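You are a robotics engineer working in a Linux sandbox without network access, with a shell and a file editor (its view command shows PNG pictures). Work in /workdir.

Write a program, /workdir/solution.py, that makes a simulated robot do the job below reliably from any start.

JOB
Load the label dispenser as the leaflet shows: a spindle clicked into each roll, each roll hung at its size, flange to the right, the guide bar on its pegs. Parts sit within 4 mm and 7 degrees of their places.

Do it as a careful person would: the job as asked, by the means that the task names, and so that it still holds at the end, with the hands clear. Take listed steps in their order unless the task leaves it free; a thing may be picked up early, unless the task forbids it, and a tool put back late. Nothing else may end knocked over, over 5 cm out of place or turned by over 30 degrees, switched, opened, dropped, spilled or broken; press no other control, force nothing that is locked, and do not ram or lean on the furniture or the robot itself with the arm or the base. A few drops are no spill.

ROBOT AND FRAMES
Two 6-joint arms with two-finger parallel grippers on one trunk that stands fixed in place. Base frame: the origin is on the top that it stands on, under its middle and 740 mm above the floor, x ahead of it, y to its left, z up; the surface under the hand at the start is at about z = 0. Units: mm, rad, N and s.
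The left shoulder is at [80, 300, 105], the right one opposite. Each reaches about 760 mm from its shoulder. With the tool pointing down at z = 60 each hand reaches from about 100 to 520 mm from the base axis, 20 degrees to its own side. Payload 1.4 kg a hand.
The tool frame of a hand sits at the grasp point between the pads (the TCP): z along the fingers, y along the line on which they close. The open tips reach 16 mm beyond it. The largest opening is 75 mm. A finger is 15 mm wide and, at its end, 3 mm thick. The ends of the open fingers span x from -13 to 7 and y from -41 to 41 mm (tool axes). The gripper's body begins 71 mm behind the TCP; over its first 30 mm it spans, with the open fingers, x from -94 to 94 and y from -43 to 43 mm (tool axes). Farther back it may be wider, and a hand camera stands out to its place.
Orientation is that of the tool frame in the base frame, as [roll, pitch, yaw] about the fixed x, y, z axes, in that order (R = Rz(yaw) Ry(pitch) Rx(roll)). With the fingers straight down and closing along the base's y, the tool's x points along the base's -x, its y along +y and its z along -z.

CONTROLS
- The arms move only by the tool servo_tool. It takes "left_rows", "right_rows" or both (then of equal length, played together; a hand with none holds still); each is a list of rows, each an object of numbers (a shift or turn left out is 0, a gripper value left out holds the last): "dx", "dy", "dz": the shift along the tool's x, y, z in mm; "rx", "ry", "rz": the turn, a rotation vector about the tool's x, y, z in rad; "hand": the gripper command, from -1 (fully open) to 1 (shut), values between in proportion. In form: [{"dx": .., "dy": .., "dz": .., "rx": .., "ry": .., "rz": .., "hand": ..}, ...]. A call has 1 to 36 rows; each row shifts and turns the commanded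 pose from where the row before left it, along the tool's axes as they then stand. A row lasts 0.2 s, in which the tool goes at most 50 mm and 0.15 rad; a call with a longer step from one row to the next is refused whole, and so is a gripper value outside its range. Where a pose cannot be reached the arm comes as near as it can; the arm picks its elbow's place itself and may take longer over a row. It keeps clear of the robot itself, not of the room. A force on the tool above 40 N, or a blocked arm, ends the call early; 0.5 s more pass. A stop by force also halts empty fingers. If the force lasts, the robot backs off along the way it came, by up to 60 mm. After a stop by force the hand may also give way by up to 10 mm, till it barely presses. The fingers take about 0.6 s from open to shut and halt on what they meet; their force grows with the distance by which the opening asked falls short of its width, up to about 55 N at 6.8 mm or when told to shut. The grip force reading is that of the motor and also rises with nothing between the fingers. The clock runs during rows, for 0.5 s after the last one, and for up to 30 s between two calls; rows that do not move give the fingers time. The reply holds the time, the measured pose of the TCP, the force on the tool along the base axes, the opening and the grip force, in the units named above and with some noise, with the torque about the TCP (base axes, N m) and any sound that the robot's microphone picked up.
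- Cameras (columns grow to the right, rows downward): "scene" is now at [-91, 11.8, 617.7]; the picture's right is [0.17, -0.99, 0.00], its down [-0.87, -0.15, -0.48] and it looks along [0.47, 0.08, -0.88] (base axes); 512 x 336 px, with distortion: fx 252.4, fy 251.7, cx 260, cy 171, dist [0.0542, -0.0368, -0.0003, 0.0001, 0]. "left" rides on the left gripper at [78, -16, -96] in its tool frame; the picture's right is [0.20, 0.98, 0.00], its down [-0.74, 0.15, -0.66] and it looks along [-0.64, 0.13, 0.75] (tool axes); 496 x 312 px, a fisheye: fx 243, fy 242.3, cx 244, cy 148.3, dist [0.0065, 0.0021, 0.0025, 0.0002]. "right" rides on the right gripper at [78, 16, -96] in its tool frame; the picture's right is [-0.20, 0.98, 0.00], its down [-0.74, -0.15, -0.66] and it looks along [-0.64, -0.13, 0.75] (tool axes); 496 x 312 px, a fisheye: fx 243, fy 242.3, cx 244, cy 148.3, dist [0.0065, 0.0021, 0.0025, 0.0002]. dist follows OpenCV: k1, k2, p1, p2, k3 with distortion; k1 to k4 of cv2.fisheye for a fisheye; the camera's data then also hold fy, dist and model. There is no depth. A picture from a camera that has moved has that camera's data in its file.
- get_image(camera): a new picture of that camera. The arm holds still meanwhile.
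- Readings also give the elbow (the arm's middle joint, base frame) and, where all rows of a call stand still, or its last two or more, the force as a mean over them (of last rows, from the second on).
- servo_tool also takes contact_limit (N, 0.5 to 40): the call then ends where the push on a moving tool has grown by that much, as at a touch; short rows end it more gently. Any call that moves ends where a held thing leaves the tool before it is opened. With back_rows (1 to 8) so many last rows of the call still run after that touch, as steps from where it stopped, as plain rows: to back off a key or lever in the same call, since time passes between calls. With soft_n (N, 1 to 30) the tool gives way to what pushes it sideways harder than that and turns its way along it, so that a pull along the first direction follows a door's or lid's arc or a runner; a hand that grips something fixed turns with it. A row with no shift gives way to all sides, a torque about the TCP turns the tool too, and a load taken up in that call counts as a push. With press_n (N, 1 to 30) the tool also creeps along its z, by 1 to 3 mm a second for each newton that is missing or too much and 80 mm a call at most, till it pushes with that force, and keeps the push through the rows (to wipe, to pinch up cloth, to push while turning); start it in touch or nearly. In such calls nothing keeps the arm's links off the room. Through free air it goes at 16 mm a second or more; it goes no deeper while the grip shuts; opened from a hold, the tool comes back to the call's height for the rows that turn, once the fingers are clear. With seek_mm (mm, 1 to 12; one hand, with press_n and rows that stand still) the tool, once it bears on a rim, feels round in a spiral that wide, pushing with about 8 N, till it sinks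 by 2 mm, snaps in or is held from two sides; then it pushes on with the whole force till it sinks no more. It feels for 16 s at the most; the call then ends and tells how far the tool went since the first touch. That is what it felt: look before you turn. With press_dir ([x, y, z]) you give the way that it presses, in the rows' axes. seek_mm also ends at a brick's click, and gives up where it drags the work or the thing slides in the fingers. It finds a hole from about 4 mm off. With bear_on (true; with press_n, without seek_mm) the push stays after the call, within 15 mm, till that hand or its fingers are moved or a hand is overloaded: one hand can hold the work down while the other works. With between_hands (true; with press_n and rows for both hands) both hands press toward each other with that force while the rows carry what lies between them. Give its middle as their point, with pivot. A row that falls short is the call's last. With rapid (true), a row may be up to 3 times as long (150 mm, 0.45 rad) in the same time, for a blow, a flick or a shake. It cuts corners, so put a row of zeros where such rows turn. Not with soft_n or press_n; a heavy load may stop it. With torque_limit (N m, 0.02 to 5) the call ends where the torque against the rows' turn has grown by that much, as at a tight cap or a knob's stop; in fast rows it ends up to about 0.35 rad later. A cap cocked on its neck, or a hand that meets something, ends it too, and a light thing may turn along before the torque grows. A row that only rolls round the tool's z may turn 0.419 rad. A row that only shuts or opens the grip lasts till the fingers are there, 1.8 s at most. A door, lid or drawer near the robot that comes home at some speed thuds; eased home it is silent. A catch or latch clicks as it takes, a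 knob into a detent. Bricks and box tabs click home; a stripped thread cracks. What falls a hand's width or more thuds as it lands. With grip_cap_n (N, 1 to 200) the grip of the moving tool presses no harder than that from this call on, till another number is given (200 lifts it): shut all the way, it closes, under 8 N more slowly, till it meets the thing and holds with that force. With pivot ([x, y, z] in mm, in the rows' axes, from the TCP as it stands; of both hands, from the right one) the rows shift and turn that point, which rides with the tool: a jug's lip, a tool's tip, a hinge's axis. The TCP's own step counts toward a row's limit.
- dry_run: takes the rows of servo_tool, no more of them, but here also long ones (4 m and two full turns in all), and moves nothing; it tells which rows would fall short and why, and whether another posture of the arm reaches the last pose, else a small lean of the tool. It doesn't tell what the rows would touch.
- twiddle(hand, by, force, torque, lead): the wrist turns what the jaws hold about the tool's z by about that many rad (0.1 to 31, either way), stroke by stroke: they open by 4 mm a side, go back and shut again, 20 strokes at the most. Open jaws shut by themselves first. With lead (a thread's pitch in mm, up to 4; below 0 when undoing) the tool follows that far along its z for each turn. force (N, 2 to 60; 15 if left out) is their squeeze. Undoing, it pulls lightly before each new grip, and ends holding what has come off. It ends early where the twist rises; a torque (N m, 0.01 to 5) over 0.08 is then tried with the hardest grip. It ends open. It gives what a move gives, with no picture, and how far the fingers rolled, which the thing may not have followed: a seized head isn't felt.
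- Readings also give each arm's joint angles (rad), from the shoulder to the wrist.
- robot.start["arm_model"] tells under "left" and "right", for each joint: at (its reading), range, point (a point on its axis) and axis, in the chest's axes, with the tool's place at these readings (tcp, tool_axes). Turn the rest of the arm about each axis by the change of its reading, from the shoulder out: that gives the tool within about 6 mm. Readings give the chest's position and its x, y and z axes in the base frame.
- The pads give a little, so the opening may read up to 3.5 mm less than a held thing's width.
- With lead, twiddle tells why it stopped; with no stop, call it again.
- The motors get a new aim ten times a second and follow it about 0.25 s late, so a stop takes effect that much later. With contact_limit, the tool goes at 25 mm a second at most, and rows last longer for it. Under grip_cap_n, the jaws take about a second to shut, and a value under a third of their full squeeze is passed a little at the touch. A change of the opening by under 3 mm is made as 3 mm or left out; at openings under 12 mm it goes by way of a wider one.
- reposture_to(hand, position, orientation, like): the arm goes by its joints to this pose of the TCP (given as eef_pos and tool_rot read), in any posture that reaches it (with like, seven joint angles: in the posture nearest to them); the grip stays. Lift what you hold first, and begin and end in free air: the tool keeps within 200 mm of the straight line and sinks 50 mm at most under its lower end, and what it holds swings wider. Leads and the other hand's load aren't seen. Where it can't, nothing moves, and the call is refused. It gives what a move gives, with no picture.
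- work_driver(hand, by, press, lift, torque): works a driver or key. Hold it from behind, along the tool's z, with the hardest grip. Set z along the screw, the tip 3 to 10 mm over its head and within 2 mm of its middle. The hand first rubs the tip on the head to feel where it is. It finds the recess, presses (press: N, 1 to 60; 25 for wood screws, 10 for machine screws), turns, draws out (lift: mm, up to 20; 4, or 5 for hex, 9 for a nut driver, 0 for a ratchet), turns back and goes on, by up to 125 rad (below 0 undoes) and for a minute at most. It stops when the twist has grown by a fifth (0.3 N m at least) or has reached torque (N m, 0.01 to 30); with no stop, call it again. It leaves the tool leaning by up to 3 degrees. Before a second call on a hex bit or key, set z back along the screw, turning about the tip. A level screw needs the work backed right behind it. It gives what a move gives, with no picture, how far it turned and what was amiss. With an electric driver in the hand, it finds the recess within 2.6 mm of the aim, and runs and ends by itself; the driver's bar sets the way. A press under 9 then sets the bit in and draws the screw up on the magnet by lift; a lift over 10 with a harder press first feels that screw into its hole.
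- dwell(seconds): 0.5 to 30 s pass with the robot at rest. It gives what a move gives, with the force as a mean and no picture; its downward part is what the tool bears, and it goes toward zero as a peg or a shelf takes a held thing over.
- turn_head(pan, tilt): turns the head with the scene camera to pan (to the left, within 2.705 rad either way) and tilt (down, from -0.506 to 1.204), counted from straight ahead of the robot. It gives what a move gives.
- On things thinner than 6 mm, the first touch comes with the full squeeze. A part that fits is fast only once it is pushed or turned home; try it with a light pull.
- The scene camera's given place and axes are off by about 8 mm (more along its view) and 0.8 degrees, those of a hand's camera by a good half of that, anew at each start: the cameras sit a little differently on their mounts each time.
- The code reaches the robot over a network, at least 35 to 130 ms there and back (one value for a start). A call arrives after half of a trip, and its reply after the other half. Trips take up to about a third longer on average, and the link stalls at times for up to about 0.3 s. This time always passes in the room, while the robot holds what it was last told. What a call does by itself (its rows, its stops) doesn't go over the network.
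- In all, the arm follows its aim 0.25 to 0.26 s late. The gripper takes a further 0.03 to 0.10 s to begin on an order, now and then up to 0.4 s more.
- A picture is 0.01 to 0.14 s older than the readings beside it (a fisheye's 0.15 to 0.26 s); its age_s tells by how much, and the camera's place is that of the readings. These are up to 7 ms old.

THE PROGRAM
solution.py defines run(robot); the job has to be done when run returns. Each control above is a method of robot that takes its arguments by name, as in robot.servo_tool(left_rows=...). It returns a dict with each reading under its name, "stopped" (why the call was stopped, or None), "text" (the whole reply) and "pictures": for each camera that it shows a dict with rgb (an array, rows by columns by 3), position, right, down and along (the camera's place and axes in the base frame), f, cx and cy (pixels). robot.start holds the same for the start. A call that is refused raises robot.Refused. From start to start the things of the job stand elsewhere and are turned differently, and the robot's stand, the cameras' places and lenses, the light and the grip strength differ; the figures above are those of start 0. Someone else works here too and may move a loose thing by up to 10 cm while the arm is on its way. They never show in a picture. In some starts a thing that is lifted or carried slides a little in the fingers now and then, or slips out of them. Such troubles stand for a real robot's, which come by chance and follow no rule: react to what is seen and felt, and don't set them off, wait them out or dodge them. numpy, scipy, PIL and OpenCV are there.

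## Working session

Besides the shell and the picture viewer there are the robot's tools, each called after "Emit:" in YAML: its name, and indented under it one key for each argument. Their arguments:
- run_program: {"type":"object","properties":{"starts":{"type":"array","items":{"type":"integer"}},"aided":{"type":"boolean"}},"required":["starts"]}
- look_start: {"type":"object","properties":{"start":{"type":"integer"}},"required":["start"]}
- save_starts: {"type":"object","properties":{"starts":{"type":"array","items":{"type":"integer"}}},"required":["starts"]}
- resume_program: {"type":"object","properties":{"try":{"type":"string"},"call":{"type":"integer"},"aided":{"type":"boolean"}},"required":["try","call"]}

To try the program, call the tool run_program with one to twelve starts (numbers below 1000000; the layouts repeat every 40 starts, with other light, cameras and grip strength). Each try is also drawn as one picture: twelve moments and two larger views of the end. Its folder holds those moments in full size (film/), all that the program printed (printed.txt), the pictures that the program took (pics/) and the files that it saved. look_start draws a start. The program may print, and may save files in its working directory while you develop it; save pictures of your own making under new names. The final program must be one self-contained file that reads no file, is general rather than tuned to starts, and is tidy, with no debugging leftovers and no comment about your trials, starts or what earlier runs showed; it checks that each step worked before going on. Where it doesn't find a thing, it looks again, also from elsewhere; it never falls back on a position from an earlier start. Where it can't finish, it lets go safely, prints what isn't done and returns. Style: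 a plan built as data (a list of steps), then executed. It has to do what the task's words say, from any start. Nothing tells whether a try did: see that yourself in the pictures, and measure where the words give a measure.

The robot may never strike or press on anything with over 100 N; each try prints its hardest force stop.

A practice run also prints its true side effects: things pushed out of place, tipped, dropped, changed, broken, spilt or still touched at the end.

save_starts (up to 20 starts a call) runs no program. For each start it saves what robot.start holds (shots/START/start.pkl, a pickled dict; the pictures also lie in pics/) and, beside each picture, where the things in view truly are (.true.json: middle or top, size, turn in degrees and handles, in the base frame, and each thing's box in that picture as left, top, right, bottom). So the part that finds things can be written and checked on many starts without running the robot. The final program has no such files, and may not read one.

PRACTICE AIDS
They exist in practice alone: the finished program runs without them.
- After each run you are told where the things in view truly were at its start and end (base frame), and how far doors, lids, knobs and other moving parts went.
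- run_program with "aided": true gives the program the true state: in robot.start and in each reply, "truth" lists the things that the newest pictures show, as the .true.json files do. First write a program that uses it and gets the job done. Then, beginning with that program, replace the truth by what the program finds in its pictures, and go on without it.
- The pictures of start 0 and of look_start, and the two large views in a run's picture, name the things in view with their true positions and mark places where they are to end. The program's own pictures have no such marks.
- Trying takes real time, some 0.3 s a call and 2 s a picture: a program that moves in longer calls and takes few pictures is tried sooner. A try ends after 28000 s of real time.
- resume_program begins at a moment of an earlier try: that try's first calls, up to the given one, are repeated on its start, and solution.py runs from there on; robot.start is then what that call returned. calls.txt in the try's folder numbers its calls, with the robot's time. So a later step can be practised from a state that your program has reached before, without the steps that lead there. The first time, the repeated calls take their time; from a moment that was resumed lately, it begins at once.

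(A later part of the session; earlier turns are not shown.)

Emit:
run_program:
  starts: [88,89,90,91,94,95,96,97,99,100,116,127]
  aided: true

```text
start 88: the program ran to its end; ended at 928 s after 575 calls; force stops 0; side effects: none; picture: runs/052_start88/film.png
truly, at the start (base frame, mm): dispenser base middle [299.0, 48.0, 32.0], turned -89.0 degrees; label roll middle [353.0, 331.0, 10.0], turned -60.0 degrees; label roll middle [426.0, 222.0, 28.0], turned 59.0 degrees; label roll middle [246.0, 274.0, 28.0], turned -16.0 degrees; guide bar middle [137.0, 51.0, 6.0], turned -54.0 degrees; roll spindle middle [197.0, -153.0, 28.0], turned 81.0 degrees; roll spindle middle [276.0, -166.0, 28.0], turned 81.0 degrees; roll spindle middle [430.0, -28.0, 15.0], turned -36.0 degrees; cone holder middle [400.0, -322.0, 21.0], turned -90.0 degrees; cone holder middle [315.0, -322.0, 21.0], turned -90.0 degrees; loading block middle [341.0, 247.0, 9.0], turned -92.0 degrees; cone dish middle [399.0, -405.0, 6.0], turned -90.0 degrees; cone dish middle [307.0, -405.0, 6.0], turned -90.0 degrees; cone holder middle [230.0, -322.0, 21.0], turned -90.0 degrees; spindle block middle [276.0, -166.0, 9.0], turned -99.0 degrees; cone dish middle [215.0, -405.0, 6.0], turned -90.0 degrees
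truly, at the end (base frame, mm): dispenser base middle [299.0, 48.0, 32.0], turned -89.0 degrees; label roll middle [310.0, 122.0, 52.0], turned -179.0 degrees; label roll middle [311.0, 51.0, 52.0], turned 1.0 degrees; label roll middle [312.0, -22.0, 52.0], turned 1.0 degrees; guide bar middle [271.0, 48.0, 21.0], turned -89.0 degrees; roll spindle middle [312.0, -23.0, 52.0], turned 1.0 degrees; roll spindle middle [311.0, 49.0, 52.0], turned 1.0 degrees; roll spindle middle [310.0, 121.0, 52.0], turned 1.0 degrees
The dispenser is loaded.

start 89: the program ran to its end; ended at 831 s after 541 calls; force stops 0; side effects: none; picture: runs/052_start89/film.png
truly, at the start (base frame, mm): dispenser base middle [382.0, 24.0, 32.0], turned 101.0 degrees; label roll middle [275.0, 220.0, 28.0], turned -20.0 degrees; label roll middle [413.0, 210.0, 25.0], turned -18.0 degrees; label roll middle [239.0, 324.0, 10.0], turned -3.0 degrees; guide bar middle [140.0, 57.0, 6.0], turned -67.0 degrees; roll spindle middle [245.0, -4.0, 15.0], turned 84.0 degrees; roll spindle middle [293.0, -166.0, 28.0], turned 93.0 degrees; roll spindle middle [372.0, -162.0, 28.0], turned 93.0 degrees; cone holder middle [400.0, -322.0, 21.0], turned -90.0 degrees; cone holder middle [315.0, -322.0, 21.0], turned -90.0 degrees; loading block middle [311.0, 245.0, 9.0], turned -87.0 degrees; cone dish middle [399.0, -405.0, 6.0], turned -90.0 degrees; cone dish middle [307.0, -405.0, 6.0], turned -90.0 degrees; cone holder middle [230.0, -322.0, 21.0], turned -90.0 degrees; spindle block middle [293.0, -166.0, 9.0], turned -87.0 degrees; cone dish middle [215.0, -405.0, 6.0], turned -90.0 degrees
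truly, at the end (base frame, mm): dispenser base middle [382.0, 24.0, 32.0], turned 101.0 degrees; label roll middle [384.0, -50.0, 52.0], turned -169.0 degrees; label roll middle [371.0, 19.0, 52.0], turned 11.0 degrees; label roll middle [356.0, 91.0, 52.0], turned -168.0 degrees; guide bar middle [409.0, 30.0, 21.0], turned -78.0 degrees; roll spindle middle [384.0, -48.0, 52.0], turned -169.0 degrees; roll spindle middle [371.0, 21.0, 52.0], turned -169.0 degrees; roll spindle middle [356.0, 93.0, 52.0], turned 12.0 degrees
The dispenser is loaded.

start 90: the program ran to its end; ended at 832 s after 533 calls; force stops 0; side effects: none; picture: runs/052_start90/film.png
truly, at the start (base frame, mm): dispenser base middle [308.0, -78.0, 32.0], turned -90.0 degrees; label roll middle [244.0, 197.0, 28.0], turned -75.0 degrees; label roll middle [371.0, 171.0, 19.0], turned -48.0 degrees; label roll middle [142.0, 160.0, 28.0], turned 48.0 degrees; guide bar middle [191.0, -27.0, 6.0], turned -84.0 degrees; roll spindle middle [264.0, -362.0, 15.0], turned -93.0 degrees; roll spindle middle [361.0, -353.0, 15.0], turned -109.0 degrees; roll spindle middle [472.0, -316.0, 15.0], turned 19.0 degrees; spindle block middle [310.0, -250.0, 9.0], turned -90.0 degrees; cone holder middle [400.0, -422.0, 21.0], turned -90.0 degrees; cone holder middle [315.0, -422.0, 21.0], turned -90.0 degrees; loading block middle [244.0, 197.0, 9.0], turned -75.0 degrees; cone holder middle [230.0, -422.0, 21.0], turned -90.0 degrees; cone dish middle [399.0, -505.0, 6.0], turned -90.0 degrees; cone dish middle [307.0, -505.0, 6.0], turned -90.0 degrees; label dispenser leaflet middle [574.0, -50.0, 133.0], turned -90.0 degrees
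truly, at the end (base frame, mm): dispenser base middle [308.0, -78.0, 32.0], turned -90.0 degrees; label roll middle [320.0, -4.0, 52.0], turned -180.0 degrees; label roll middle [320.0, -78.0, 52.0], turned -180.0 degrees; label roll middle [320.0, -148.0, 52.0], turned -180.0 degrees; guide bar middle [280.0, -77.0, 21.0], turned 90.0 degrees; roll spindle middle [320.0, -5.0, 52.0], turned -180.0 degrees; roll spindle middle [320.0, -149.0, 52.0], turned 0.0 degrees; roll spindle middle [320.0, -79.0, 52.0], turned 0.0 degrees
The dispenser is loaded.

start 91: the program ran to its end; ended at 948 s after 587 calls; force stops 0; side effects: none; picture: runs/052_start91/film.png
truly, at the start (base frame, mm): dispenser base middle [274.0, 23.0, 32.0], turned -96.0 degrees; label roll middle [363.0, 322.0, 24.0], turned -80.0 degrees; label roll middle [405.0, 218.0, 10.0], turned -73.0 degrees; label roll middle [210.0, 329.0, 22.0], turned 140.0 degrees; guide bar middle [107.0, 63.0, 6.0], turned 91.0 degrees; roll spindle middle [226.0, -147.0, 28.0], turned 89.0 degrees; roll spindle middle [379.0, -245.0, 15.0], turned -178.0 degrees; roll spindle middle [386.0, -149.0, 28.0], turned 89.0 degrees; cone holder middle [400.0, -322.0, 21.0], turned -90.0 degrees; cone holder middle [315.0, -322.0, 21.0], turned -90.0 degrees; loading block middle [300.0, 281.0, 9.0], turned -91.0 degrees; cone dish middle [399.0, -405.0, 6.0], turned -90.0 degrees; cone dish middle [307.0, -405.0, 6.0], turned -90.0 degrees; cone holder middle [230.0, -322.0, 21.0], turned -90.0 degrees; spindle block middle [306.0, -148.0, 9.0], turned -91.0 degrees; cone dish middle [215.0, -405.0, 6.0], turned -90.0 degrees
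truly, at the end (base frame, mm): dispenser base middle [274.0, 23.0, 32.0], turned -96.0 degrees; label roll middle [295.0, 96.0, 52.0], turned 174.0 degrees; label roll middle [287.0, 24.0, 52.0], turned 174.0 degrees; label roll middle [280.0, -47.0, 52.0], turned 174.0 degrees; guide bar middle [247.0, 26.0, 21.0], turned -96.0 degrees; roll spindle middle [294.0, 94.0, 52.0], turned 174.0 degrees; roll spindle middle [280.0, -49.0, 52.0], turned -6.0 degrees; roll spindle middle [287.0, 23.0, 52.0], turned 174.0 degrees
The dispenser is loaded.

start 94: the program ran to its end; ended at 915 s after 587 calls; force stops 0; side effects: none; picture: runs/052_start94/film.png
truly, at the start (base frame, mm): dispenser base middle [276.0, -80.0, 32.0], turned -94.0 degrees; label roll middle [211.0, 113.0, 28.0], turned 175.0 degrees; label roll middle [387.0, 241.0, 10.0], turned 38.0 degrees; label roll middle [253.0, 236.0, 10.0], turned -45.0 degrees; guide bar middle [139.0, -58.0, 6.0], turned -112.0 degrees; roll spindle middle [196.0, -279.0, 28.0], turned 91.0 degrees; roll spindle middle [276.0, -278.0, 28.0], turned 91.0 degrees; roll spindle middle [418.0, -54.0, 15.0], turned 28.0 degrees; cone holder middle [400.0, -422.0, 21.0], turned -90.0 degrees; spindle block middle [276.0, -278.0, 9.0], turned -89.0 degrees; cone holder middle [315.0, -422.0, 21.0], turned -90.0 degrees; cone holder middle [230.0, -422.0, 21.0], turned -90.0 degrees; cone dish middle [399.0, -505.0, 6.0], turned -90.0 degrees; loading block middle [245.0, 136.0, 9.0], turned -85.0 degrees; cone dish middle [307.0, -505.0, 6.0], turned -90.0 degrees; cone dish middle [215.0, -505.0, 6.0], turned -90.0 degrees
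truly, at the end (base frame, mm): dispenser base middle [276.0, -80.0, 32.0], turned -94.0 degrees; label roll middle [293.0, -7.0, 52.0], turned -4.0 degrees; label roll middle [288.0, -80.0, 52.0], turned 176.0 degrees; label roll middle [284.0, -151.0, 52.0], turned 177.0 degrees; guide bar middle [249.0, -79.0, 21.0], turned -94.0 degrees; roll spindle middle [284.0, -152.0, 52.0], turned -3.0 degrees; roll spindle middle [288.0, -81.0, 52.0], turned -4.0 degrees; roll spindle middle [293.0, -9.0, 52.0], turned 176.0 degrees
The dispenser is loaded.

start 95: the program ran to its end; ended at 921 s after 606 calls; force stops 0; side effects: none; picture: runs/052_start95/film.png
truly, at the start (base frame, mm): dispenser base middle [280.0, 38.0, 32.0], turned -93.0 degrees; label roll middle [296.0, 340.0, 10.0], turned -148.0 degrees; label roll middle [356.0, 225.0, 28.0], turned -36.0 degrees; label roll middle [220.0, 227.0, 28.0], turned 39.0 degrees; guide bar middle [130.0, 6.0, 6.0], turned -89.0 degrees; roll spindle middle [147.0, -200.0, 28.0], turned 105.0 degrees; roll spindle middle [225.0, -180.0, 28.0], turned 105.0 degrees; roll spindle middle [421.0, -3.0, 15.0], turned -28.0 degrees; cone holder middle [400.0, -322.0, 21.0], turned -90.0 degrees; cone holder middle [315.0, -322.0, 21.0], turned -90.0 degrees; loading block middle [313.0, 248.0, 9.0], turned -93.0 degrees; cone dish middle [399.0, -405.0, 6.0], turned -90.0 degrees; cone dish middle [307.0, -405.0, 6.0], turned -90.0 degrees; cone holder middle [230.0, -322.0, 21.0], turned -90.0 degrees; spindle block middle [225.0, -180.0, 9.0], turned -75.0 degrees; cone dish middle [215.0, -405.0, 6.0], turned -90.0 degrees
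truly, at the end (base frame, mm): dispenser base middle [280.0, 38.0, 32.0], turned -93.0 degrees; label roll middle [296.0, 110.0, 52.0], turned -2.0 degrees; label roll middle [292.0, 41.0, 52.0], turned -3.0 degrees; label roll middle [289.0, -32.0, 52.0], turned 178.0 degrees; guide bar middle [252.0, 40.0, 21.0], turned -93.0 degrees; roll spindle middle [289.0, -33.0, 52.0], turned -3.0 degrees; roll spindle middle [292.0, 39.0, 52.0], turned -3.0 degrees; roll spindle middle [296.0, 109.0, 52.0], turned 178.0 degrees
The dispenser is loaded.

start 96: the program ran to its end; ended at 898 s after 577 calls; force stops 0; side effects: none; picture: runs/052_start96/film.png
truly, at the start (base frame, mm): dispenser base middle [288.0, -50.0, 32.0], turned -90.0 degrees; label roll middle [331.0, 136.0, 28.0], turned 16.0 degrees; label roll middle [384.0, 236.0, 10.0], turned 159.0 degrees; label roll middle [216.0, 243.0, 10.0], turned -54.0 degrees; guide bar middle [113.0, -51.0, 6.0], turned 85.0 degrees; roll spindle middle [222.0, -250.0, 28.0], turned 83.0 degrees; roll spindle middle [301.0, -260.0, 28.0], turned 83.0 degrees; roll spindle middle [416.0, -158.0, 15.0], turned -4.0 degrees; spindle block middle [301.0, -260.0, 9.0], turned -97.0 degrees; cone holder middle [400.0, -422.0, 21.0], turned -90.0 degrees; cone holder middle [315.0, -422.0, 21.0], turned -90.0 degrees; loading block middle [276.0, 148.0, 9.0], turned -91.0 degrees; cone holder middle [230.0, -422.0, 21.0], turned -90.0 degrees; cone dish middle [399.0, -505.0, 6.0], turned -90.0 degrees; cone dish middle [307.0, -505.0, 6.0], turned -90.0 degrees; label dispenser leaflet middle [561.0, -54.0, 133.0], turned -91.0 degrees
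truly, at the end (base frame, mm): dispenser base middle [288.0, -50.0, 32.0], turned -90.0 degrees; label roll middle [300.0, 23.0, 52.0], turned -180.0 degrees; label roll middle [299.0, -48.0, 52.0], turned 0.0 degrees; label roll middle [300.0, -120.0, 52.0], turned -180.0 degrees; guide bar middle [260.0, -50.0, 21.0], turned 90.0 degrees; roll spindle middle [299.0, -50.0, 52.0], turned -180.0 degrees; roll spindle middle [300.0, -121.0, 52.0], turned 0.0 degrees; roll spindle middle [300.0, 22.0, 52.0], turned -180.0 degrees
The dispenser is loaded.

start 97: the program ran to its end; ended at 916 s after 601 calls; force stops 0; side effects: none; picture: runs/052_start97/film.png
truly, at the start (base frame, mm): dispenser base middle [288.0, -67.0, 32.0], turned -96.0 degrees; label roll middle [335.0, 115.0, 25.0], turned -92.0 degrees; label roll middle [416.0, 155.0, 28.0], turned -134.0 degrees; label roll middle [229.0, 176.0, 23.0], turned -122.0 degrees; guide bar middle [142.0, -60.0, 6.0], turned -97.0 degrees; roll spindle middle [165.0, -237.0, 28.0], turned 88.0 degrees; roll spindle middle [245.0, -240.0, 28.0], turned 88.0 degrees; roll spindle middle [415.0, -63.0, 15.0], turned -19.0 degrees; cone holder middle [400.0, -422.0, 21.0], turned -90.0 degrees; cone holder middle [315.0, -422.0, 21.0], turned -90.0 degrees; spindle block middle [245.0, -240.0, 9.0], turned -92.0 degrees; loading block middle [317.0, 152.0, 9.0], turned -76.0 degrees; cone holder middle [230.0, -422.0, 21.0], turned -90.0 degrees; cone dish middle [399.0, -505.0, 6.0], turned -90.0 degrees; cone dish middle [307.0, -505.0, 6.0], turned -90.0 degrees; cone dish middle [215.0, -505.0, 6.0], turned -90.0 degrees
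truly, at the end (base frame, mm): dispenser base middle [288.0, -67.0, 32.0], turned -96.0 degrees; label roll middle [307.0, 4.0, 52.0], turned 174.0 degrees; label roll middle [300.0, -67.0, 52.0], turned -6.0 degrees; label roll middle [293.0, -139.0, 52.0], turned -6.0 degrees; guide bar middle [260.0, -65.0, 21.0], turned -96.0 degrees; roll spindle middle [293.0, -140.0, 52.0], turned -6.0 degrees; roll spindle middle [300.0, -68.0, 52.0], turned 174.0 degrees; roll spindle middle [307.0, 3.0, 52.0], turned -6.0 degrees
The dispenser is loaded.

start 99: the program ran to its end; ended at 919 s after 577 calls; force stops 0; side effects: none; picture: runs/052_start99/film.png
truly, at the start (base frame, mm): dispenser base middle [281.0, 40.0, 32.0], turned -94.0 degrees; label roll middle [290.0, 252.0, 28.0], turned -67.0 degrees; label roll middle [404.0, 113.0, 10.0], turned -111.0 degrees; label roll middle [189.0, 329.0, 28.0], turned -22.0 degrees; guide bar middle [168.0, -40.0, 6.0], turned -80.0 degrees; roll spindle middle [153.0, -242.0, 15.0], turned -86.0 degrees; roll spindle middle [236.0, -222.0, 15.0], turned -161.0 degrees; roll spindle middle [411.0, -143.0, 28.0], turned 90.0 degrees; cone holder middle [400.0, -322.0, 21.0], turned -90.0 degrees; cone holder middle [315.0, -322.0, 21.0], turned -90.0 degrees; cone dish middle [399.0, -405.0, 6.0], turned -90.0 degrees; loading block middle [257.0, 287.0, 9.0], turned -122.0 degrees; cone dish middle [307.0, -405.0, 6.0], turned -90.0 degrees; cone holder middle [230.0, -322.0, 21.0], turned -90.0 degrees; spindle block middle [331.0, -144.0, 9.0], turned -90.0 degrees; label dispenser leaflet middle [567.0, 144.0, 133.0], turned -93.0 degrees
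truly, at the end (base frame, mm): dispenser base middle [281.0, 40.0, 32.0], turned -94.0 degrees; label roll middle [299.0, 112.0, 52.0], turned -5.0 degrees; label roll middle [294.0, 40.0, 52.0], turned -5.0 degrees; label roll middle [288.0, -31.0, 52.0], turned 176.0 degrees; guide bar middle [254.0, 41.0, 21.0], turned -95.0 degrees; roll spindle middle [288.0, -33.0, 52.0], turned -4.0 degrees; roll spindle middle [294.0, 38.0, 52.0], turned -5.0 degrees; roll spindle middle [299.0, 110.0, 52.0], turned 176.0 degrees
put the guide bar on its pegs: the right arm was stopped: stopped in row 6 (right hand): the held thing left the tool; the commanded pose is now the measured one
The dispenser is loaded.

start 100: the program ran to its end; ended at 922 s after 622 calls; force stops 0; side effects: none; picture: runs/052_start100/film.png
truly, at the start (base frame, mm): dispenser base middle [286.0, 40.0, 32.0], turned -85.0 degrees; label roll middle [327.0, 296.0, 28.0], turned 77.0 degrees; label roll middle [407.0, 123.0, 10.0], turned -12.0 degrees; label roll middle [160.0, 308.0, 24.0], turned -8.0 degrees; guide bar middle [175.0, 50.0, 6.0], turned -96.0 degrees; roll spindle middle [229.0, -252.0, 15.0], turned 180.0 degrees; roll spindle middle [258.0, -148.0, 28.0], turned 91.0 degrees; roll spindle middle [348.0, -207.0, 15.0], turned 77.0 degrees; cone holder middle [400.0, -322.0, 21.0], turned -90.0 degrees; cone holder middle [315.0, -322.0, 21.0], turned -90.0 degrees; cone dish middle [399.0, -405.0, 6.0], turned -90.0 degrees; cone dish middle [307.0, -405.0, 6.0], turned -90.0 degrees; loading block middle [248.0, 284.0, 9.0], turned -78.0 degrees; cone holder middle [230.0, -322.0, 21.0], turned -90.0 degrees; spindle block middle [258.0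, -148.0, 9.0], turned -89.0 degrees; cone dish middle [215.0, -405.0, 6.0], turned -90.0 degrees
truly, at the end (base frame, mm): dispenser base middle [286.0, 40.0, 32.0], turned -85.0 degrees; label roll middle [292.0, 115.0, 52.0], turned 5.0 degrees; label roll middle [298.0, 42.0, 52.0], turned 5.0 degrees; label roll middle [305.0, -28.0, 52.0], turned 5.0 degrees; guide bar middle [259.0, 37.0, 21.0], turned -85.0 degrees; roll spindle middle [305.0, -30.0, 52.0], turned 5.0 degrees; roll spindle middle [292.0, 114.0, 52.0], turned -175.0 degrees; roll spindle middle [298.0, 41.0, 52.0], turned 5.0 degrees
The dispenser is loaded.

start 116: the program ran to its end; ended at 988 s after 645 calls; force stops 0; side effects: none; picture: runs/052_start116/film.png
truly, at the start (base frame, mm): dispenser base middle [301.0, -76.0, 32.0], turned -107.0 degrees; label roll middle [267.0, 226.0, 28.0], turned 136.0 degrees; label roll middle [420.0, 235.0, 10.0], turned -166.0 degrees; label roll middle [145.0, 207.0, 25.0], turned 179.0 degrees; guide bar middle [167.0, -58.0, 6.0], turned 98.0 degrees; roll spindle middle [213.0, -297.0, 28.0], turned 88.0 degrees; roll spindle middle [293.0, -299.0, 28.0], turned 88.0 degrees; roll spindle middle [373.0, -302.0, 28.0], turned 88.0 degrees; spindle block middle [293.0, -299.0, 9.0], turned -92.0 degrees; cone holder middle [400.0, -422.0, 21.0], turned -90.0 degrees; cone holder middle [315.0, -422.0, 21.0], turned -90.0 degrees; loading block middle [249.0, 202.0, 9.0], turned -71.0 degrees; cone holder middle [230.0, -422.0, 21.0], turned -90.0 degrees; cone dish middle [399.0, -505.0, 6.0], turned -90.0 degrees; label dispenser leaflet middle [558.0, -102.0, 133.0], turned -94.0 degrees; cone dish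 middle [307.0, -505.0, 6.0], turned -90.0 degrees
truly, at the end (base frame, mm): dispenser base middle [301.0, -76.0, 32.0], turned -107.0 degrees; label roll middle [334.0, -11.0, 52.0], turned -17.0 degrees; label roll middle [313.0, -79.0, 52.0], turned 163.0 degrees; label roll middle [292.0, -148.0, 52.0], turned -19.0 degrees; guide bar middle [274.0, -69.0, 21.0], turned 73.0 degrees; roll spindle middle [334.0, -13.0, 52.0], turned -17.0 degrees; roll spindle middle [313.0, -80.0, 52.0], turned 163.0 degrees; roll spindle middle [291.0, -149.0, 52.0], turned -19.0 degrees
The dispenser is loaded.

start 127: the program ran to its end; ended at 912 s after 593 calls; force stops 0; side effects: none; picture: runs/052_start127/film.png
truly, at the start (base frame, mm): dispenser base middle [319.0, 30.0, 32.0], turned -80.0 degrees; label roll middle [251.0, 353.0, 10.0], turned 9.0 degrees; label roll middle [280.0, 244.0, 28.0], turned -40.0 degrees; label roll middle [178.0, 252.0, 28.0], turned 14.0 degrees; guide bar middle [169.0, 33.0, 6.0], turned -105.0 degrees; roll spindle middle [151.0, -183.0, 28.0], turned 101.0 degrees; roll spindle middle [229.0, -168.0, 28.0], turned 101.0 degrees; roll spindle middle [308.0, -153.0, 28.0], turned 101.0 degrees; cone holder middle [400.0, -322.0, 21.0], turned -90.0 degrees; cone holder middle [315.0, -322.0, 21.0], turned -90.0 degrees; cone dish middle [399.0, -405.0, 6.0], turned -90.0 degrees; loading block middle [258.0, 258.0, 9.0], turned -86.0 degrees; cone dish middle [307.0, -405.0, 6.0], turned -90.0 degrees; cone holder middle [230.0, -322.0, 21.0], turned -90.0 degrees; spindle block middle [229.0, -168.0, 9.0], turned -79.0 degrees; cone dish middle [215.0, -405.0, 6.0], turned -90.0 degrees
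truly, at the end (base frame, mm): dispenser base middle [319.0, 30.0, 32.0], turned -80.0 degrees; label roll middle [319.0, 104.0, 52.0], turned -170.0 degrees; label roll middle [331.0, 32.0, 52.0], turned -170.0 degrees; label roll middle [344.0, -38.0, 52.0], turned -170.0 degrees; guide bar middle [292.0, 26.0, 21.0], turned 100.0 degrees; roll spindle middle [344.0, -40.0, 52.0], turned -170.0 degrees; roll spindle middle [331.0, 31.0, 52.0], turned 10.0 degrees; roll spindle middle [319.0, 102.0, 52.0], turned -170.0 degrees
put the guide bar on its pegs: the guide bar is not between the fingers
The dispenser is loaded.
```

View /workdir/runs/052_start89/film.png

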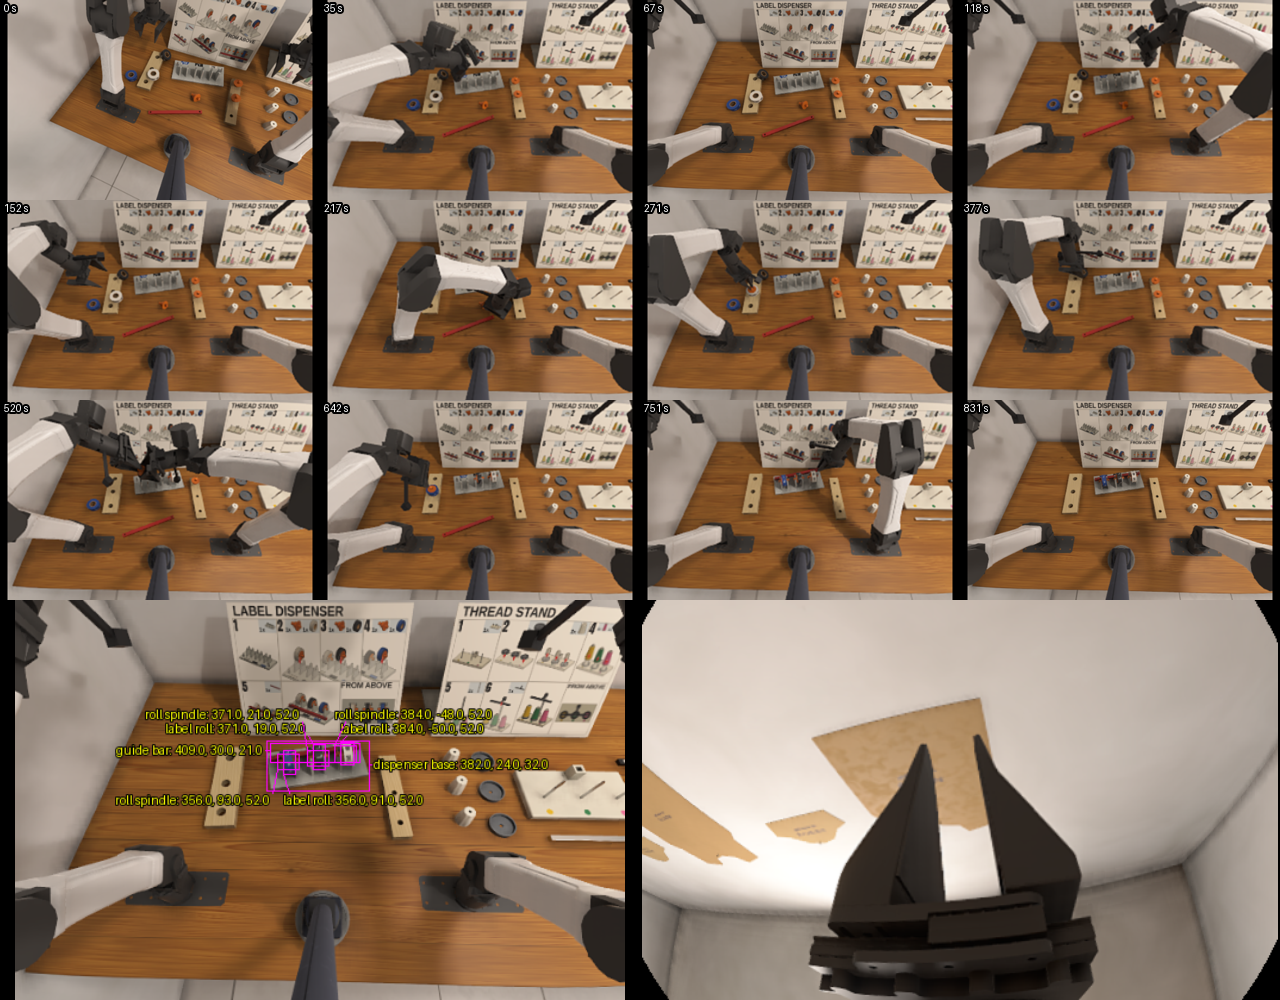

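```bash
cd /workdir && rm -rf src_052 && cp -r src src_052 && grep -h -B6 -A8 TROUBLE runs/052_start127/trace.txt | cut -c1-170; echo; grep -h -B6 -A14 TROUBLE runs/052_start99/trace.txt | cut -c1-170
```

```text
[716s c481 p481] == put the guide bar on its pegs
[728s c485 p485]   sight guide bar 0.9 [168.    30.63   6.06] 0 err [-1.  -2.4  0.1] t0
[728s c485 p485] == put the guide bar on its pegs
[728s c485 p485] guide bar take L w14z6t-30x-110 tilt30 c3.1
[738s c489 p489]   sight guide bar 0.86 [167.82  31.12   5.02] 0 err [-1.2 -1.9 -1. ] t0
[744s c494 p489]   shut left 0.0
[748s c496 p489] TROUBLE the guide bar is not between the fingers
[759s c503 p503]   follow dispenser 0.71 [-1.69  1.99  0.27]
[759s c503 p503]   follow loading block 0.84 [ 0.34 -2.81 -0.06]
[759s c503 p503]   follow spindle block 0.81 [ 3.16 -0.48  0.52]
[759s c503 p503]   sight guide bar 0.83 [109.17 -45.15   6.2 ] 0 err [ 1.2 -1.1  0.2] t0
[759s c503 p503] == put the guide bar on its pegs
[767s c506 p506]   sight dispenser 0.73 [331.79  32.46   0.59] 0 err [0.5 0.2 0.6] t0
[767s c506 p506] == put the guide bar on its pegs
[780s c510 p510]   sight guide bar 0.86 [105.8  -45.5    5.36] 0 err [-2.2 -1.5 -0.6] t0

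[774s c498 p498]   sight blue roll 0.72 [288.2  -31.77  50.69] 90 err [ 0.2 -0.8 -1.3] t90
[774s c498 p498] == put the guide bar on its pegs
[774s c498 p498] guide bar take R w14z6t-30x-110 tilt30 c3.1
[782s c502 p502]   sight guide bar 0.84 [168.06 -41.44   6.42] 0 err [ 0.1 -1.4  0.4] t0
[789s c507 p502]   shut right 13.0
[793s c509 p502]     TEXT stopped in row 6 (right hand): the held thing left the tool; the commanded pose is now the measured one []
[793s c509 p502] TROUBLE the right arm was stopped: stopped in row 6 (right hand): the held thing left the tool; the commanded pose is now the measured one
[804s c516 p516]   follow dispenser 0.7 [-1.07  1.74  0.21]
[804s c516 p516]   follow loading block 0.92 [-1.51 -2.5  -0.14]
[804s c516 p516]   follow spindle block 0.86 [-2.46 -1.98 -0.06]
[804s c516 p516] == put the guide bar on its pegs
[811s c519 p519]   sight dispenser 0.77 [291.99  39.42   0.28] 0 err [-1.4  0.5  0.3] t0
[811s c519 p519] == put the guide bar on its pegs
[822s c523 p523]   sight guide bar 0.89 [164.64 -43.98   5.98] 0 err [-2.4  2.  -0. ] t0
[822s c523 p523] == put the guide bar on its pegs
[822s c523 p523] guide bar take L w14z6t-30x-110 tilt30 c3.2
[834s c528 p528]   sight guide bar 0.86 [164.27 -44.31   5.18] 0 err [-2.7  1.7 -0.8] t0
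[842s c534 p528]   shut left 13.0
[847s c538 p538]   in hand 0.88 [-0.04  0.58  0.38 -0.2  -0.31 -0.24] err [-1.7  1.1  0.2] t1
[847s c538 p538] == put the guide bar on its pegs
[847s c538 p538] guide bar put L w14z7t-30x-110 tilt30 c2.0
```

```bash
cd /workdir && python3 fin.py && sed -n 1,60p solution.py && grep -n -i -E "trace|start [0-9]|debug|trial|run [0-9]|open\(|pickle|truth" solution.py; cat src/h_calib.py
```

```text
unused local chain step
unused local rectangle xs
unused local rectangle ys
unused local rectangle z
unused local flanks cosine
unused local outline eye
unused local lambda light
unused local lambda light
unused local lambda light
unused local lambda light
unused local lambda light
unused local lambda b
unused local lambda light
unused local lambda a
unused local lambda b
unused local match local
unused local spindle_solids z
unused local block_shape hole
unused local dispenser_shape s
unused local finger side
unused local hand_limbs T
unused local hand_limbs width
unused local crowding near
unused local carried grip
unused local route breadth
unused local route tree
unused local yaws part
unused local lying but
unused local viewpoints self
unused local carries self
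unused local find others
unused local catch T
unused local misses places
unused local calibrate toured
unused local ways_to_take chance
unused local ways_to_take gaps
unused local offers self
unused local offers grip
unused local meeting costs
unused local good_holes small
undefined set()
unused {'run', 'finger', 'SLOT_HEIGHT', 'roll_shape'}
attrs never read set()
methods unused {'__getitem__'}
long [] lines 2144
"""Loads the label dispenser: a spindle clicked into each roll, each roll hung at its size, the guide bar on its pegs.

PLAN, at the end of this file, lists the steps in the leaflet's order, each with a test of whether it is done. The
robot first learns how its joints and cameras err, by looking at the dispenser from many sides. From then on it finds
and measures things by fitting their shapes to its pictures: before it grasps them, in the hand, and once they are set
down. Where one hand cannot bring a thing into the pose that it needs, it passes it to the other.
"""
import copy
import itertools
from collections import namedtuple
from contextlib import suppress
from functools import lru_cache

import cv2
import numpy as np
from scipy import ndimage
from scipy.linalg import block_diag
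from scipy.optimize import least_squares
from scipy.spatial import ConvexHull
from scipy.spatial.transform import Rotation


class Trouble(Exception):
    """A step did not go as meant; the text says what was seen or felt."""


# ---------------------------------------------------------------- poses (mm, rad, 4 x 4 matrices)

DEG = np.pi / 180
EX, EY, EZ = np.eye(3)


def unit(v):
    v = np.asarray(v, float)
    return v / np.maximum(np.linalg.norm(v, axis=-1, keepdims=True), 1e-9)


def norm(v):
    return float(np.linalg.norm(v))


def pose(R=None, p=(0, 0, 0)):
    T = np.eye(4)
    if R is not None:
        T[:3, :3] = R
    T[:3, 3] = p
    return T


def shift(x=0.0, y=0.0, z=0.0):
    return pose(None, (x, y, z))


def turn(vector):
    return pose(cv2.Rodrigues(np.asarray(vector, float))[0])


def turn_of(T):
    return Rotation.from_matrix(T[:3, :3]).as_rotvec()

# ---------------------------------------------------------------- learning how arms and cameras err

CALIBRATION_VIEWS = 7
ARM_ERRORS = np.r_[[2 * DEG] * 6, [4] * 3, [0.5 * DEG] * 3, [2.5] * 3, [0.7 * DEG] * 2]     # joints, camera, base
HEAD_ERRORS, PLACE_ERRORS = np.r_[6, 6, 10, [0.8 * DEG] * 3], np.array([50, 50, 0.2])


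def catch(view, T, reach):
    """The dispenser's fit where it may be up to reach (mm) and some degrees from T."""
    starts = [nudge(T, np.r_[0, 0, 0, 0, 0, yaw * DEG]) for yaw in ((0, -3, 3, -6, 6, -9, 9) if reach > 20 else (0,))]
    return max((fit(view, DISPENSER, match(view, DISPENSER, start, reach, False)[2], spread(12, 5),
                    (5, 4, 3, 2, 1.4, 1, 0.8, 0.7)) for start in starts), key=lambda f: f.support)


class Calibration:
    """Errors of joints, bases and camera mounts under which all pictures agree on where the dispenser stood."""

    def __init__(self, cell):
        self.cell, self.records, self.places, self.x = cell, [], [], np.zeros(2 * len(ARM_ERRORS) + 6)
        self.nominal = [(arm, arm.mount, arm.first) for arm in cell.arms.values()]

    def new_place(self):
        T = self.cell["dispenser"].T
        self.places.append(resting(DISPENSER, T[:, 3], frame(T[:3, 3], EZ, T[:3, 1])[:3, :3]))
        self.x = np.r_[self.x, 0, 0, 0]

    def adopt(self, x):
        """Puts these errors into effect, and gives the dispenser's places."""
        *parts, head, shifts = np.split(x, np.cumsum([len(ARM_ERRORS)] * 2 + [6]))
        for (arm, mount, first), part in zip(self.nominal, parts):
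            arm.offsets, camera, base = np.split(part * ARM_ERRORS, (6, 12))
            arm.mount, arm.footing = nudge(mount, camera), turn((*base[3:], 0))
            arm.footing[:3, 3] = links(arm.side, first)[4][:3, 3] - arm.frames(first)[4][:3, 3] + base[:3]
        self.cell.head_error = nudge(np.eye(4), head * HEAD_ERRORS)
        return [nudge(T, np.r_[dx, dy, 0, 0, 0, yaw])
                for T, (dx, dy, yaw) in zip(self.places, shifts.reshape(-1, 3) * PLACE_ERRORS)]

    def misses(self, x):
        places = self.adopt(x)
        misses = [weight @ gap(self.cell.eye(shot) @ seen, places[k]) for shot, k, seen, weight in self.records]
        return np.concatenate([x] + [miss / (1 + miss @ miss / 60) ** 0.25 for miss in misses])

    def solve(self):
        result = least_squares(self.misses, self.x, max_nfev=15)
        self.x = result.x
        self.cell["dispenser"].T = self.adopt(self.x)[-1]
        return result.cost

    def add(self, shot, reach):
        """Takes the picture in if it shows the dispenser, in keeping with the others."""
        view = self.cell.view(shot)
        found = catch(view, self.cell["dispenser"].T, reach)
        trace(shot.camera, found.support, found.seen, gap(found.T, self.cell["dispenser"].T) * [1, 1, 1, 57, 57, 57])
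        if found.support < 0.52 or found.seen < 0.45:
            return False
        doubt = np.linalg.inv(found.information) + spread(0.3, 0.1)
        before = self.misses(self.x) @ self.misses(self.x) / 2
        self.records.append((shot, len(self.places) - 1, inv(view.T) @ found.T,
                             np.linalg.cholesky(np.linalg.inv(doubt)).T))
        if self.solve() < before + 40:
            return True
        self.records.pop()
        self.solve()
        return False

    def tour(self, arm):
        """Has the hand look at the dispenser from postures far apart; tells whether enough pictures were good."""
        cell, good, used = self.cell, 0, []
        room = cell.room(extra=CLUTTER)
        postures, worth = cell.viewpoints(arm, apply(cell["dispenser"].T, (0, -10, 30)), 255)
        merit = worth.copy()
        while good < CALIBRATION_VIEWS and len(used) < good + 5 and merit.max() > 0:
            k, margin = int(np.argmax(merit)), 45 if good < 2 else 25
            merit[k] = 0
            if arm.clearance(postures[k], room, OPEN, (), margin + 1, margin) > margin:
                way = route(arm, postures[k], room, margin) or route(arm, postures[k], room, 0.65 * margin)
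                if way:
                    arm.move(way)
                    good += self.add(cell.snap(arm.side), 60 if good < 4 else 18)
                used.append(postures[k])
                distances = np.linalg.norm((postures[:, None] - used) * (1, 1, 1, 1, 1, 0.6), axis=2).min(1)
                merit = (merit > 0) * distances * worth
        cell.go(arm, HOME, 25)
        return good >= CALIBRATION_VIEWS

    def overlook(self):
        """Finds the dispenser from the head; tells whether it has been moved."""
        cell, dispenser = self.cell, self.cell["dispenser"]
        shot, old = cell.snap("scene"), dispenser.T
        cell.search(cell.view(shot), [dispenser])
        if dispenser.T is None:
            dispenser.T = old
            raise Trouble("the dispenser is not to be seen")
        moved = not self.places or differs(old, dispenser.T, 6, 2)
        if moved:
            self.new_place()
        self.add(shot, 10)
        return moved


def calibrate(cell):
    calibration = Calibration(cell)
    calibration.overlook()
    for arm in cell.arms.values():
        for _ in range(4):
            kept = list(calibration.records)
            complete = calibration.tour(arm)
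            toured = calibration.records[len(kept):]
            if not calibration.overlook() and complete:
                break
            calibration.records = [record for record in calibration.records if all(record is not r for r in toured)]
            calibration.solve()
        else:
            raise Trouble(f"the {arm.side} camera does not make out the dispenser")
    trace(lambda: calibration.x[:34].reshape(2, -1) * ARM_ERRORS * np.where(ARM_ERRORS < 1, 57, 1))
    trace(lambda: np.linalg.norm(calibration.misses(calibration.x)[len(calibration.x):].reshape(-1, 6), axis=1))
```

```bash
cd /workdir && grep -v 'trace(' src/i_grips.py
```

```text
# ---------------------------------------------------------------- ways to hold things and to pass them on

BACK, LIFT = 60.0, 60.0         # from how far a hand closes in; how far it lifts what it takes
PAD, DEEP_PAD = (-0.5, 0, 9), (-3, 0, 2)
SPINS = np.array([turn(a * EZ) for a in around(24)])


def round_grips(shape, holds):
    """Grips from all sides. A hold: the places along the axis, of which the first that leaves the hand off the rest of
    the thing is taken, the width there, the point on the pads, and a cost."""
    room, grips = Room(shape.solids), []
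    for (places, width, pad, cost), tilt in itertools.product(holds, range(-180, 180, 15)):
        end_on = shape is SPINDLE and 10 < tilt % 180 < 65      # the hand's camera looks along the axis
        for z in places:
            T = shift(*pad) @ turn((180 - tilt) * DEG * EY) @ shift(0, 0, -z)
            if room.clearance(hand_limbs("left", inv(T), width + 5), 2, 1.4) > 1.4:
                grips.append(Grip(T, width, cost + 0.15 * (tilt % 90 > 0) + 0.15 * (tilt % 30 > 0) + 1.8 * end_on))
                break
    return grips


@lru_cache(maxsize=None)
def grips_of(shape):
    rim = [((0,), 56, DEEP_PAD, 0), ((0,), 56, PAD, 0.3), ((3,), 56, PAD, 0.7)]
    upper, lower = np.arange(19.8, 23.5, 0.8), -np.arange(17.5, 21, 0.8)
    if shape is BAR:        # best at a hole, where the fingers pass the hanging rolls
        holds = [(108, tilt, 0.35) for tilt in (22, 30, 40)] + [(-107, tilt, 0) for tilt in (8, 0, -10, -20, -30)]
        holds += itertools.product(range(-102, 103, 34), range(-45, 46, 15), [1.5])
        return [Grip(shift(1, 0, 16) @ turn((180 + tilt) * DEG * EY) @ shift(x, 0, 4.2 - 6 * abs(np.sin(tilt * DEG))),
                     14, cost + abs(tilt) / 300) for x, tilt, cost in holds]
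    if shape is SPINDLE:
        return round_grips(shape, [(upper, 11.6, PAD, 0), (lower, 11.6, PAD, 0.2), ((-1, -2, -3, -4), 22.6, PAD, 0),
                                   ((9.8,), 40, PAD, 1)])
    if shape in TOPPED.values():        # to press on the spindle
        return [grip for grip in round_grips(shape, [(upper + SEATED + 1, 11.6, PAD, 0)]) if grip.T[2, 2] < -0.96]
    if shape in ROLLS.values():
        return round_grips(shape, rim + [((6,), 56, PAD, 1.3), ((-3,), 56, PAD, 0.7)])
    return round_grips(shape, rim + [(upper + SEATED, 11.6, PAD, 0), (lower - SEATED, 11.6, PAD, 0.2)])


def spins_of(shape, step=1):
    return SPINS[::12 if shape is BAR else step]


Stance = namedtuple("Stance", "cost arm grip T")


def stance(arm, shape, T, grip, opening, room, slack=0.0):
    """The best tool pose for taking up, or letting go of, a thing at T with this grip; None if there is none.

    A grip yet to be taken needs some room to spare, as it never turns out quite as planned."""
    least_leeway, least_free = (-0.005, 0.0) if grip is arm.grip else (0.02, 1.2)
    poses = T @ spins_of(shape) @ inv(grip.T)
    paths = [poses @ shift(0, 0, -back) for back in (0, 25, BACK)] + [shift(0, 0, up) @ poses for up in (25, LIFT)]
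    postures = arm.solve(np.array(paths))
    leeways = arm.leeway(postures).min(0)
    costs = grip.cost + 3 * (1 + poses[:, 2, 2]) + 4 * poses[:, 2, 1] ** 2 + 0.04 / np.maximum(leeways, 0.018)
    for balk in arm.balks:
        distances = np.linalg.norm((poses - balk)[:, :3] / (0.3, 0.3, 0.3, 20), axis=(1, 2))
        leeways[distances < 0.8] = -1
        costs += 2 * np.exp(-distances ** 2 / 2)
    best = None
    for k in sorted(np.flatnonzero(leeways > least_leeway), key=lambda k: costs[k]):
        if best and costs[k] + 0.5 > best.cost:
            break
        free = 8.0
        for step, width in enumerate([opening] * 3 + [grip.width] * 3):
            if free > least_free:
                free = arm.clearance(postures[step % 5, k], room, width, (), free, least_free, slack)
        if free > least_free:
            shyness = 0.4 * (18 - arm.crowding(arm.frames(postures[0, k]), opening, (), 18, -99))
            best = best_of([best, Stance(costs[k] + 4 / max(free, 1.1) + shyness, arm, grip, poses[k])])
    return best


def best_of(stances):
    return min(filter(None, stances), key=lambda s: s.cost, default=None)


def ways_to_take(cell, thing):
    """Stances, the best first; after troubles with the thing, others get their chance."""
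    room, chance = cell.room(thing), np.random.default_rng(thing.failures)
    takes = filter(None, (stance(arm, thing.shape, thing.T, grip, grip.opening, room, 11)
                          for grip in grips_of(thing.shape) for arm in cell.arms.values() if not arm.load))
    takes = [take._replace(cost=take.cost + chance.uniform(0, thing.failures / 2)) for take in takes]
    if thing.shape is BAR:      # a hole that is on a peg jams unless the bar is lifted right there
        holes, seats = apply(thing.T, BAR_HOLES), apply(cell["dispenser"].T @ ON_PEGS, BAR_HOLES)
        gaps = np.linalg.norm(holes[:, None] - seats, axis=2).min(1)
        takes = [take for take in takes if gaps.min() > 6 or norm(take.T[:3, 3] - holes[gaps.argmin()]) < 25]
    return sorted(takes, key=lambda take: take.cost)


@lru_cache(maxsize=None)
def handshakes(side, shape, held, taken):
    """Poses of the taker's tool in the giver's frame in which the two hands stay apart, each with its gap."""
    if shape is not BAR and (held.T[2, :3] @ taken.T[2, :3] > 0.9 or abs(held.T[2, 2] + taken.T[2, 2]) > 1.75):
        return []
    taker = next(s for s in BASES if s != side)
    giver = Room(solids_of(hand_limbs(side, np.eye(4), held.width) + hand_limbs(side, np.eye(4), held.release)[-6:]))
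    found = []
    for between in held.T @ spins_of(shape, 2) @ inv(taken.T):
        free = 12.0 if between[2, 2] < 0.35 or shape is BAR else 0
        for T, width in ((between, taken.width), (between, taken.opening), (between @ shift(0, 0, -30), taken.opening),
                         (shift(0, 0, 20) @ between, taken.width), (shift(0, 0, 45) @ between, taken.width)):
            if free > 3:
                free = giver.clearance(hand_limbs(taker, T, width), free, 3)
        if free > 3:
            found.append((free, between))
    return found


MEETING_PLACES = np.array([(300, 0, 170), (250, 0, 230), (350, 0, 200), (300, 70, 190), (300, -70, 190)])
PASS_COST, CRAMPED = 3.0, 8.0       # rather than take a thing in a cramped way, a hand lays it down elsewhere first
Meeting = namedtuple("Meeting", "cost giver posture taken between")


class Planner:
    """Finds the fewest passes from hand to hand after which a thing can be put where it is to go."""

    def __init__(self, cell, thing, goal):
        self.cell, self.thing, self.goal, self.room = cell, thing, goal, cell.room(thing)
        self.wide = cell.room(thing, extra=CLUTTER)
        for name in ("ending", "onward", "offers", "meeting"):
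            setattr(self, name, lru_cache(maxsize=None)(getattr(self, name)))

    def ending(self, arm, grip):
        """How this grip puts the thing down."""
        shape, poses = self.thing.shape, [self.goal.pose()]
        if shape in ROLLS.values():         # a bare roll has no upper side
            poses.append(poses[0] @ turn(np.pi * EX))
        return best_of(stance(arm, shape, T, grip, grip.release, self.room) for T in poses)

    def offers(self, arm, grip):
        """Tool poses and postures in which the arm can hold the thing out."""
        poses = np.vstack([poses_with(grip.T[:3, 3], place) for place in MEETING_PLACES])
        poses = poses[arm.leeway(arm.solve(poses)) > 0.12]
        poses = poses[arm.leeway(arm.solve(poses @ shift(0, 0, -BACK))) > 0.05]
        return poses, arm.solve(poses)

    def meeting(self, giver, held, taken):
        taker, options = self.cell.other(giver), []
        for free, between in handshakes(giver.side, self.thing.shape, held, taken):
            poses, postures = self.offers(giver, held)
            ends, starts = taker.solve(poses @ between), taker.solve(poses @ between @ shift(0, 0, -BACK))
            leeways = np.minimum(np.minimum(taker.leeway(ends), taker.leeway(starts) + 0.05), giver.leeway(postures))
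            effort = sum(np.linalg.norm(way * EFFORT, axis=1) for way in (postures - giver.q, ends - HOME))
            costs = PASS_COST / 2 + taken.cost + 8 / free + 0.1 / np.maximum(leeways, 0.1) + 0.2 * effort
            options += [(costs[k], postures[k], ends[k], starts[k], between) for k in np.flatnonzero(leeways > 0.1)]
        for cost, posture, end, start, between in sorted(options, key=lambda option: option[0])[:25]:
            solids, eye = giver.solids(posture, held.width), (taker.frames(start)[4] @ taker.mount)[:3, 3]
            middle = (giver.frames(posture)[4] @ held.T)[:3, 3]
            if (giver.clearance(posture, self.wide, held.release, (), 16, 15) > 15
                    and all(taker.clearance(q, self.wide, taken.opening, (), 16, 15) > 15 for q in (end, start))
                    and taker.clearance(end, Room(solids[-len(ARM):]), taken.opening, (), 11, 10) > 10
                    and all(s.entry(eye, (middle - eye)[None])[0] > 0.93 for s in solids)):
                return Meeting(cost, giver, posture, taken, between)

    def onward(self, arm, grip, passes):
        """The cost of getting the thing down from this grip with so many passes, and the first step; or None."""
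        if not passes:
            return self.ending(arm, grip) and (self.ending(arm, grip).cost, self.ending(arm, grip))
        takers = [(self.onward(self.cell.other(arm), g, passes - 1), g) for g in grips_of(self.thing.shape)
                  if g.cost < 0.5 and handshakes(arm.side, self.thing.shape, grip, g)]
        best = None
        for rest, taken in sorted((t for t in takers if t[0]), key=lambda t: t[0][0]):
            meeting = not (best and rest[0] + 1 > best[0]) and self.meeting(arm, grip, taken)
            if meeting and (not best or rest[0] + meeting.cost < best[0]):
                best = rest[0] + meeting.cost, meeting
        return best

    def next_step(self):
        """A stance in which to take the thing up or put it down, a meeting in which to pass it on, or None."""
        thing, holder, ways = self.thing, self.cell.holder(self.thing), []
        takes = [] if holder else ways_to_take(self.cell, thing)
        takes = [take for take in takes if take.cost < max(CRAMPED + thing.failures / 2, takes[0].cost + 2)]
        for passes in range(4):
            if holder:
                ways += filter(None, [self.onward(holder, holder.grip, passes)])
            rests = ((take, self.onward(take.arm, take.grip, passes)) for take in takes)
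            ways += itertools.islice(((take.cost + rest[0], take) for take, rest in rests if rest), 4)
            if ways and (passes or min(cost for cost, _ in ways) < 3 + PASS_COST):
                return min(ways, key=lambda way: way[0])[1]
```

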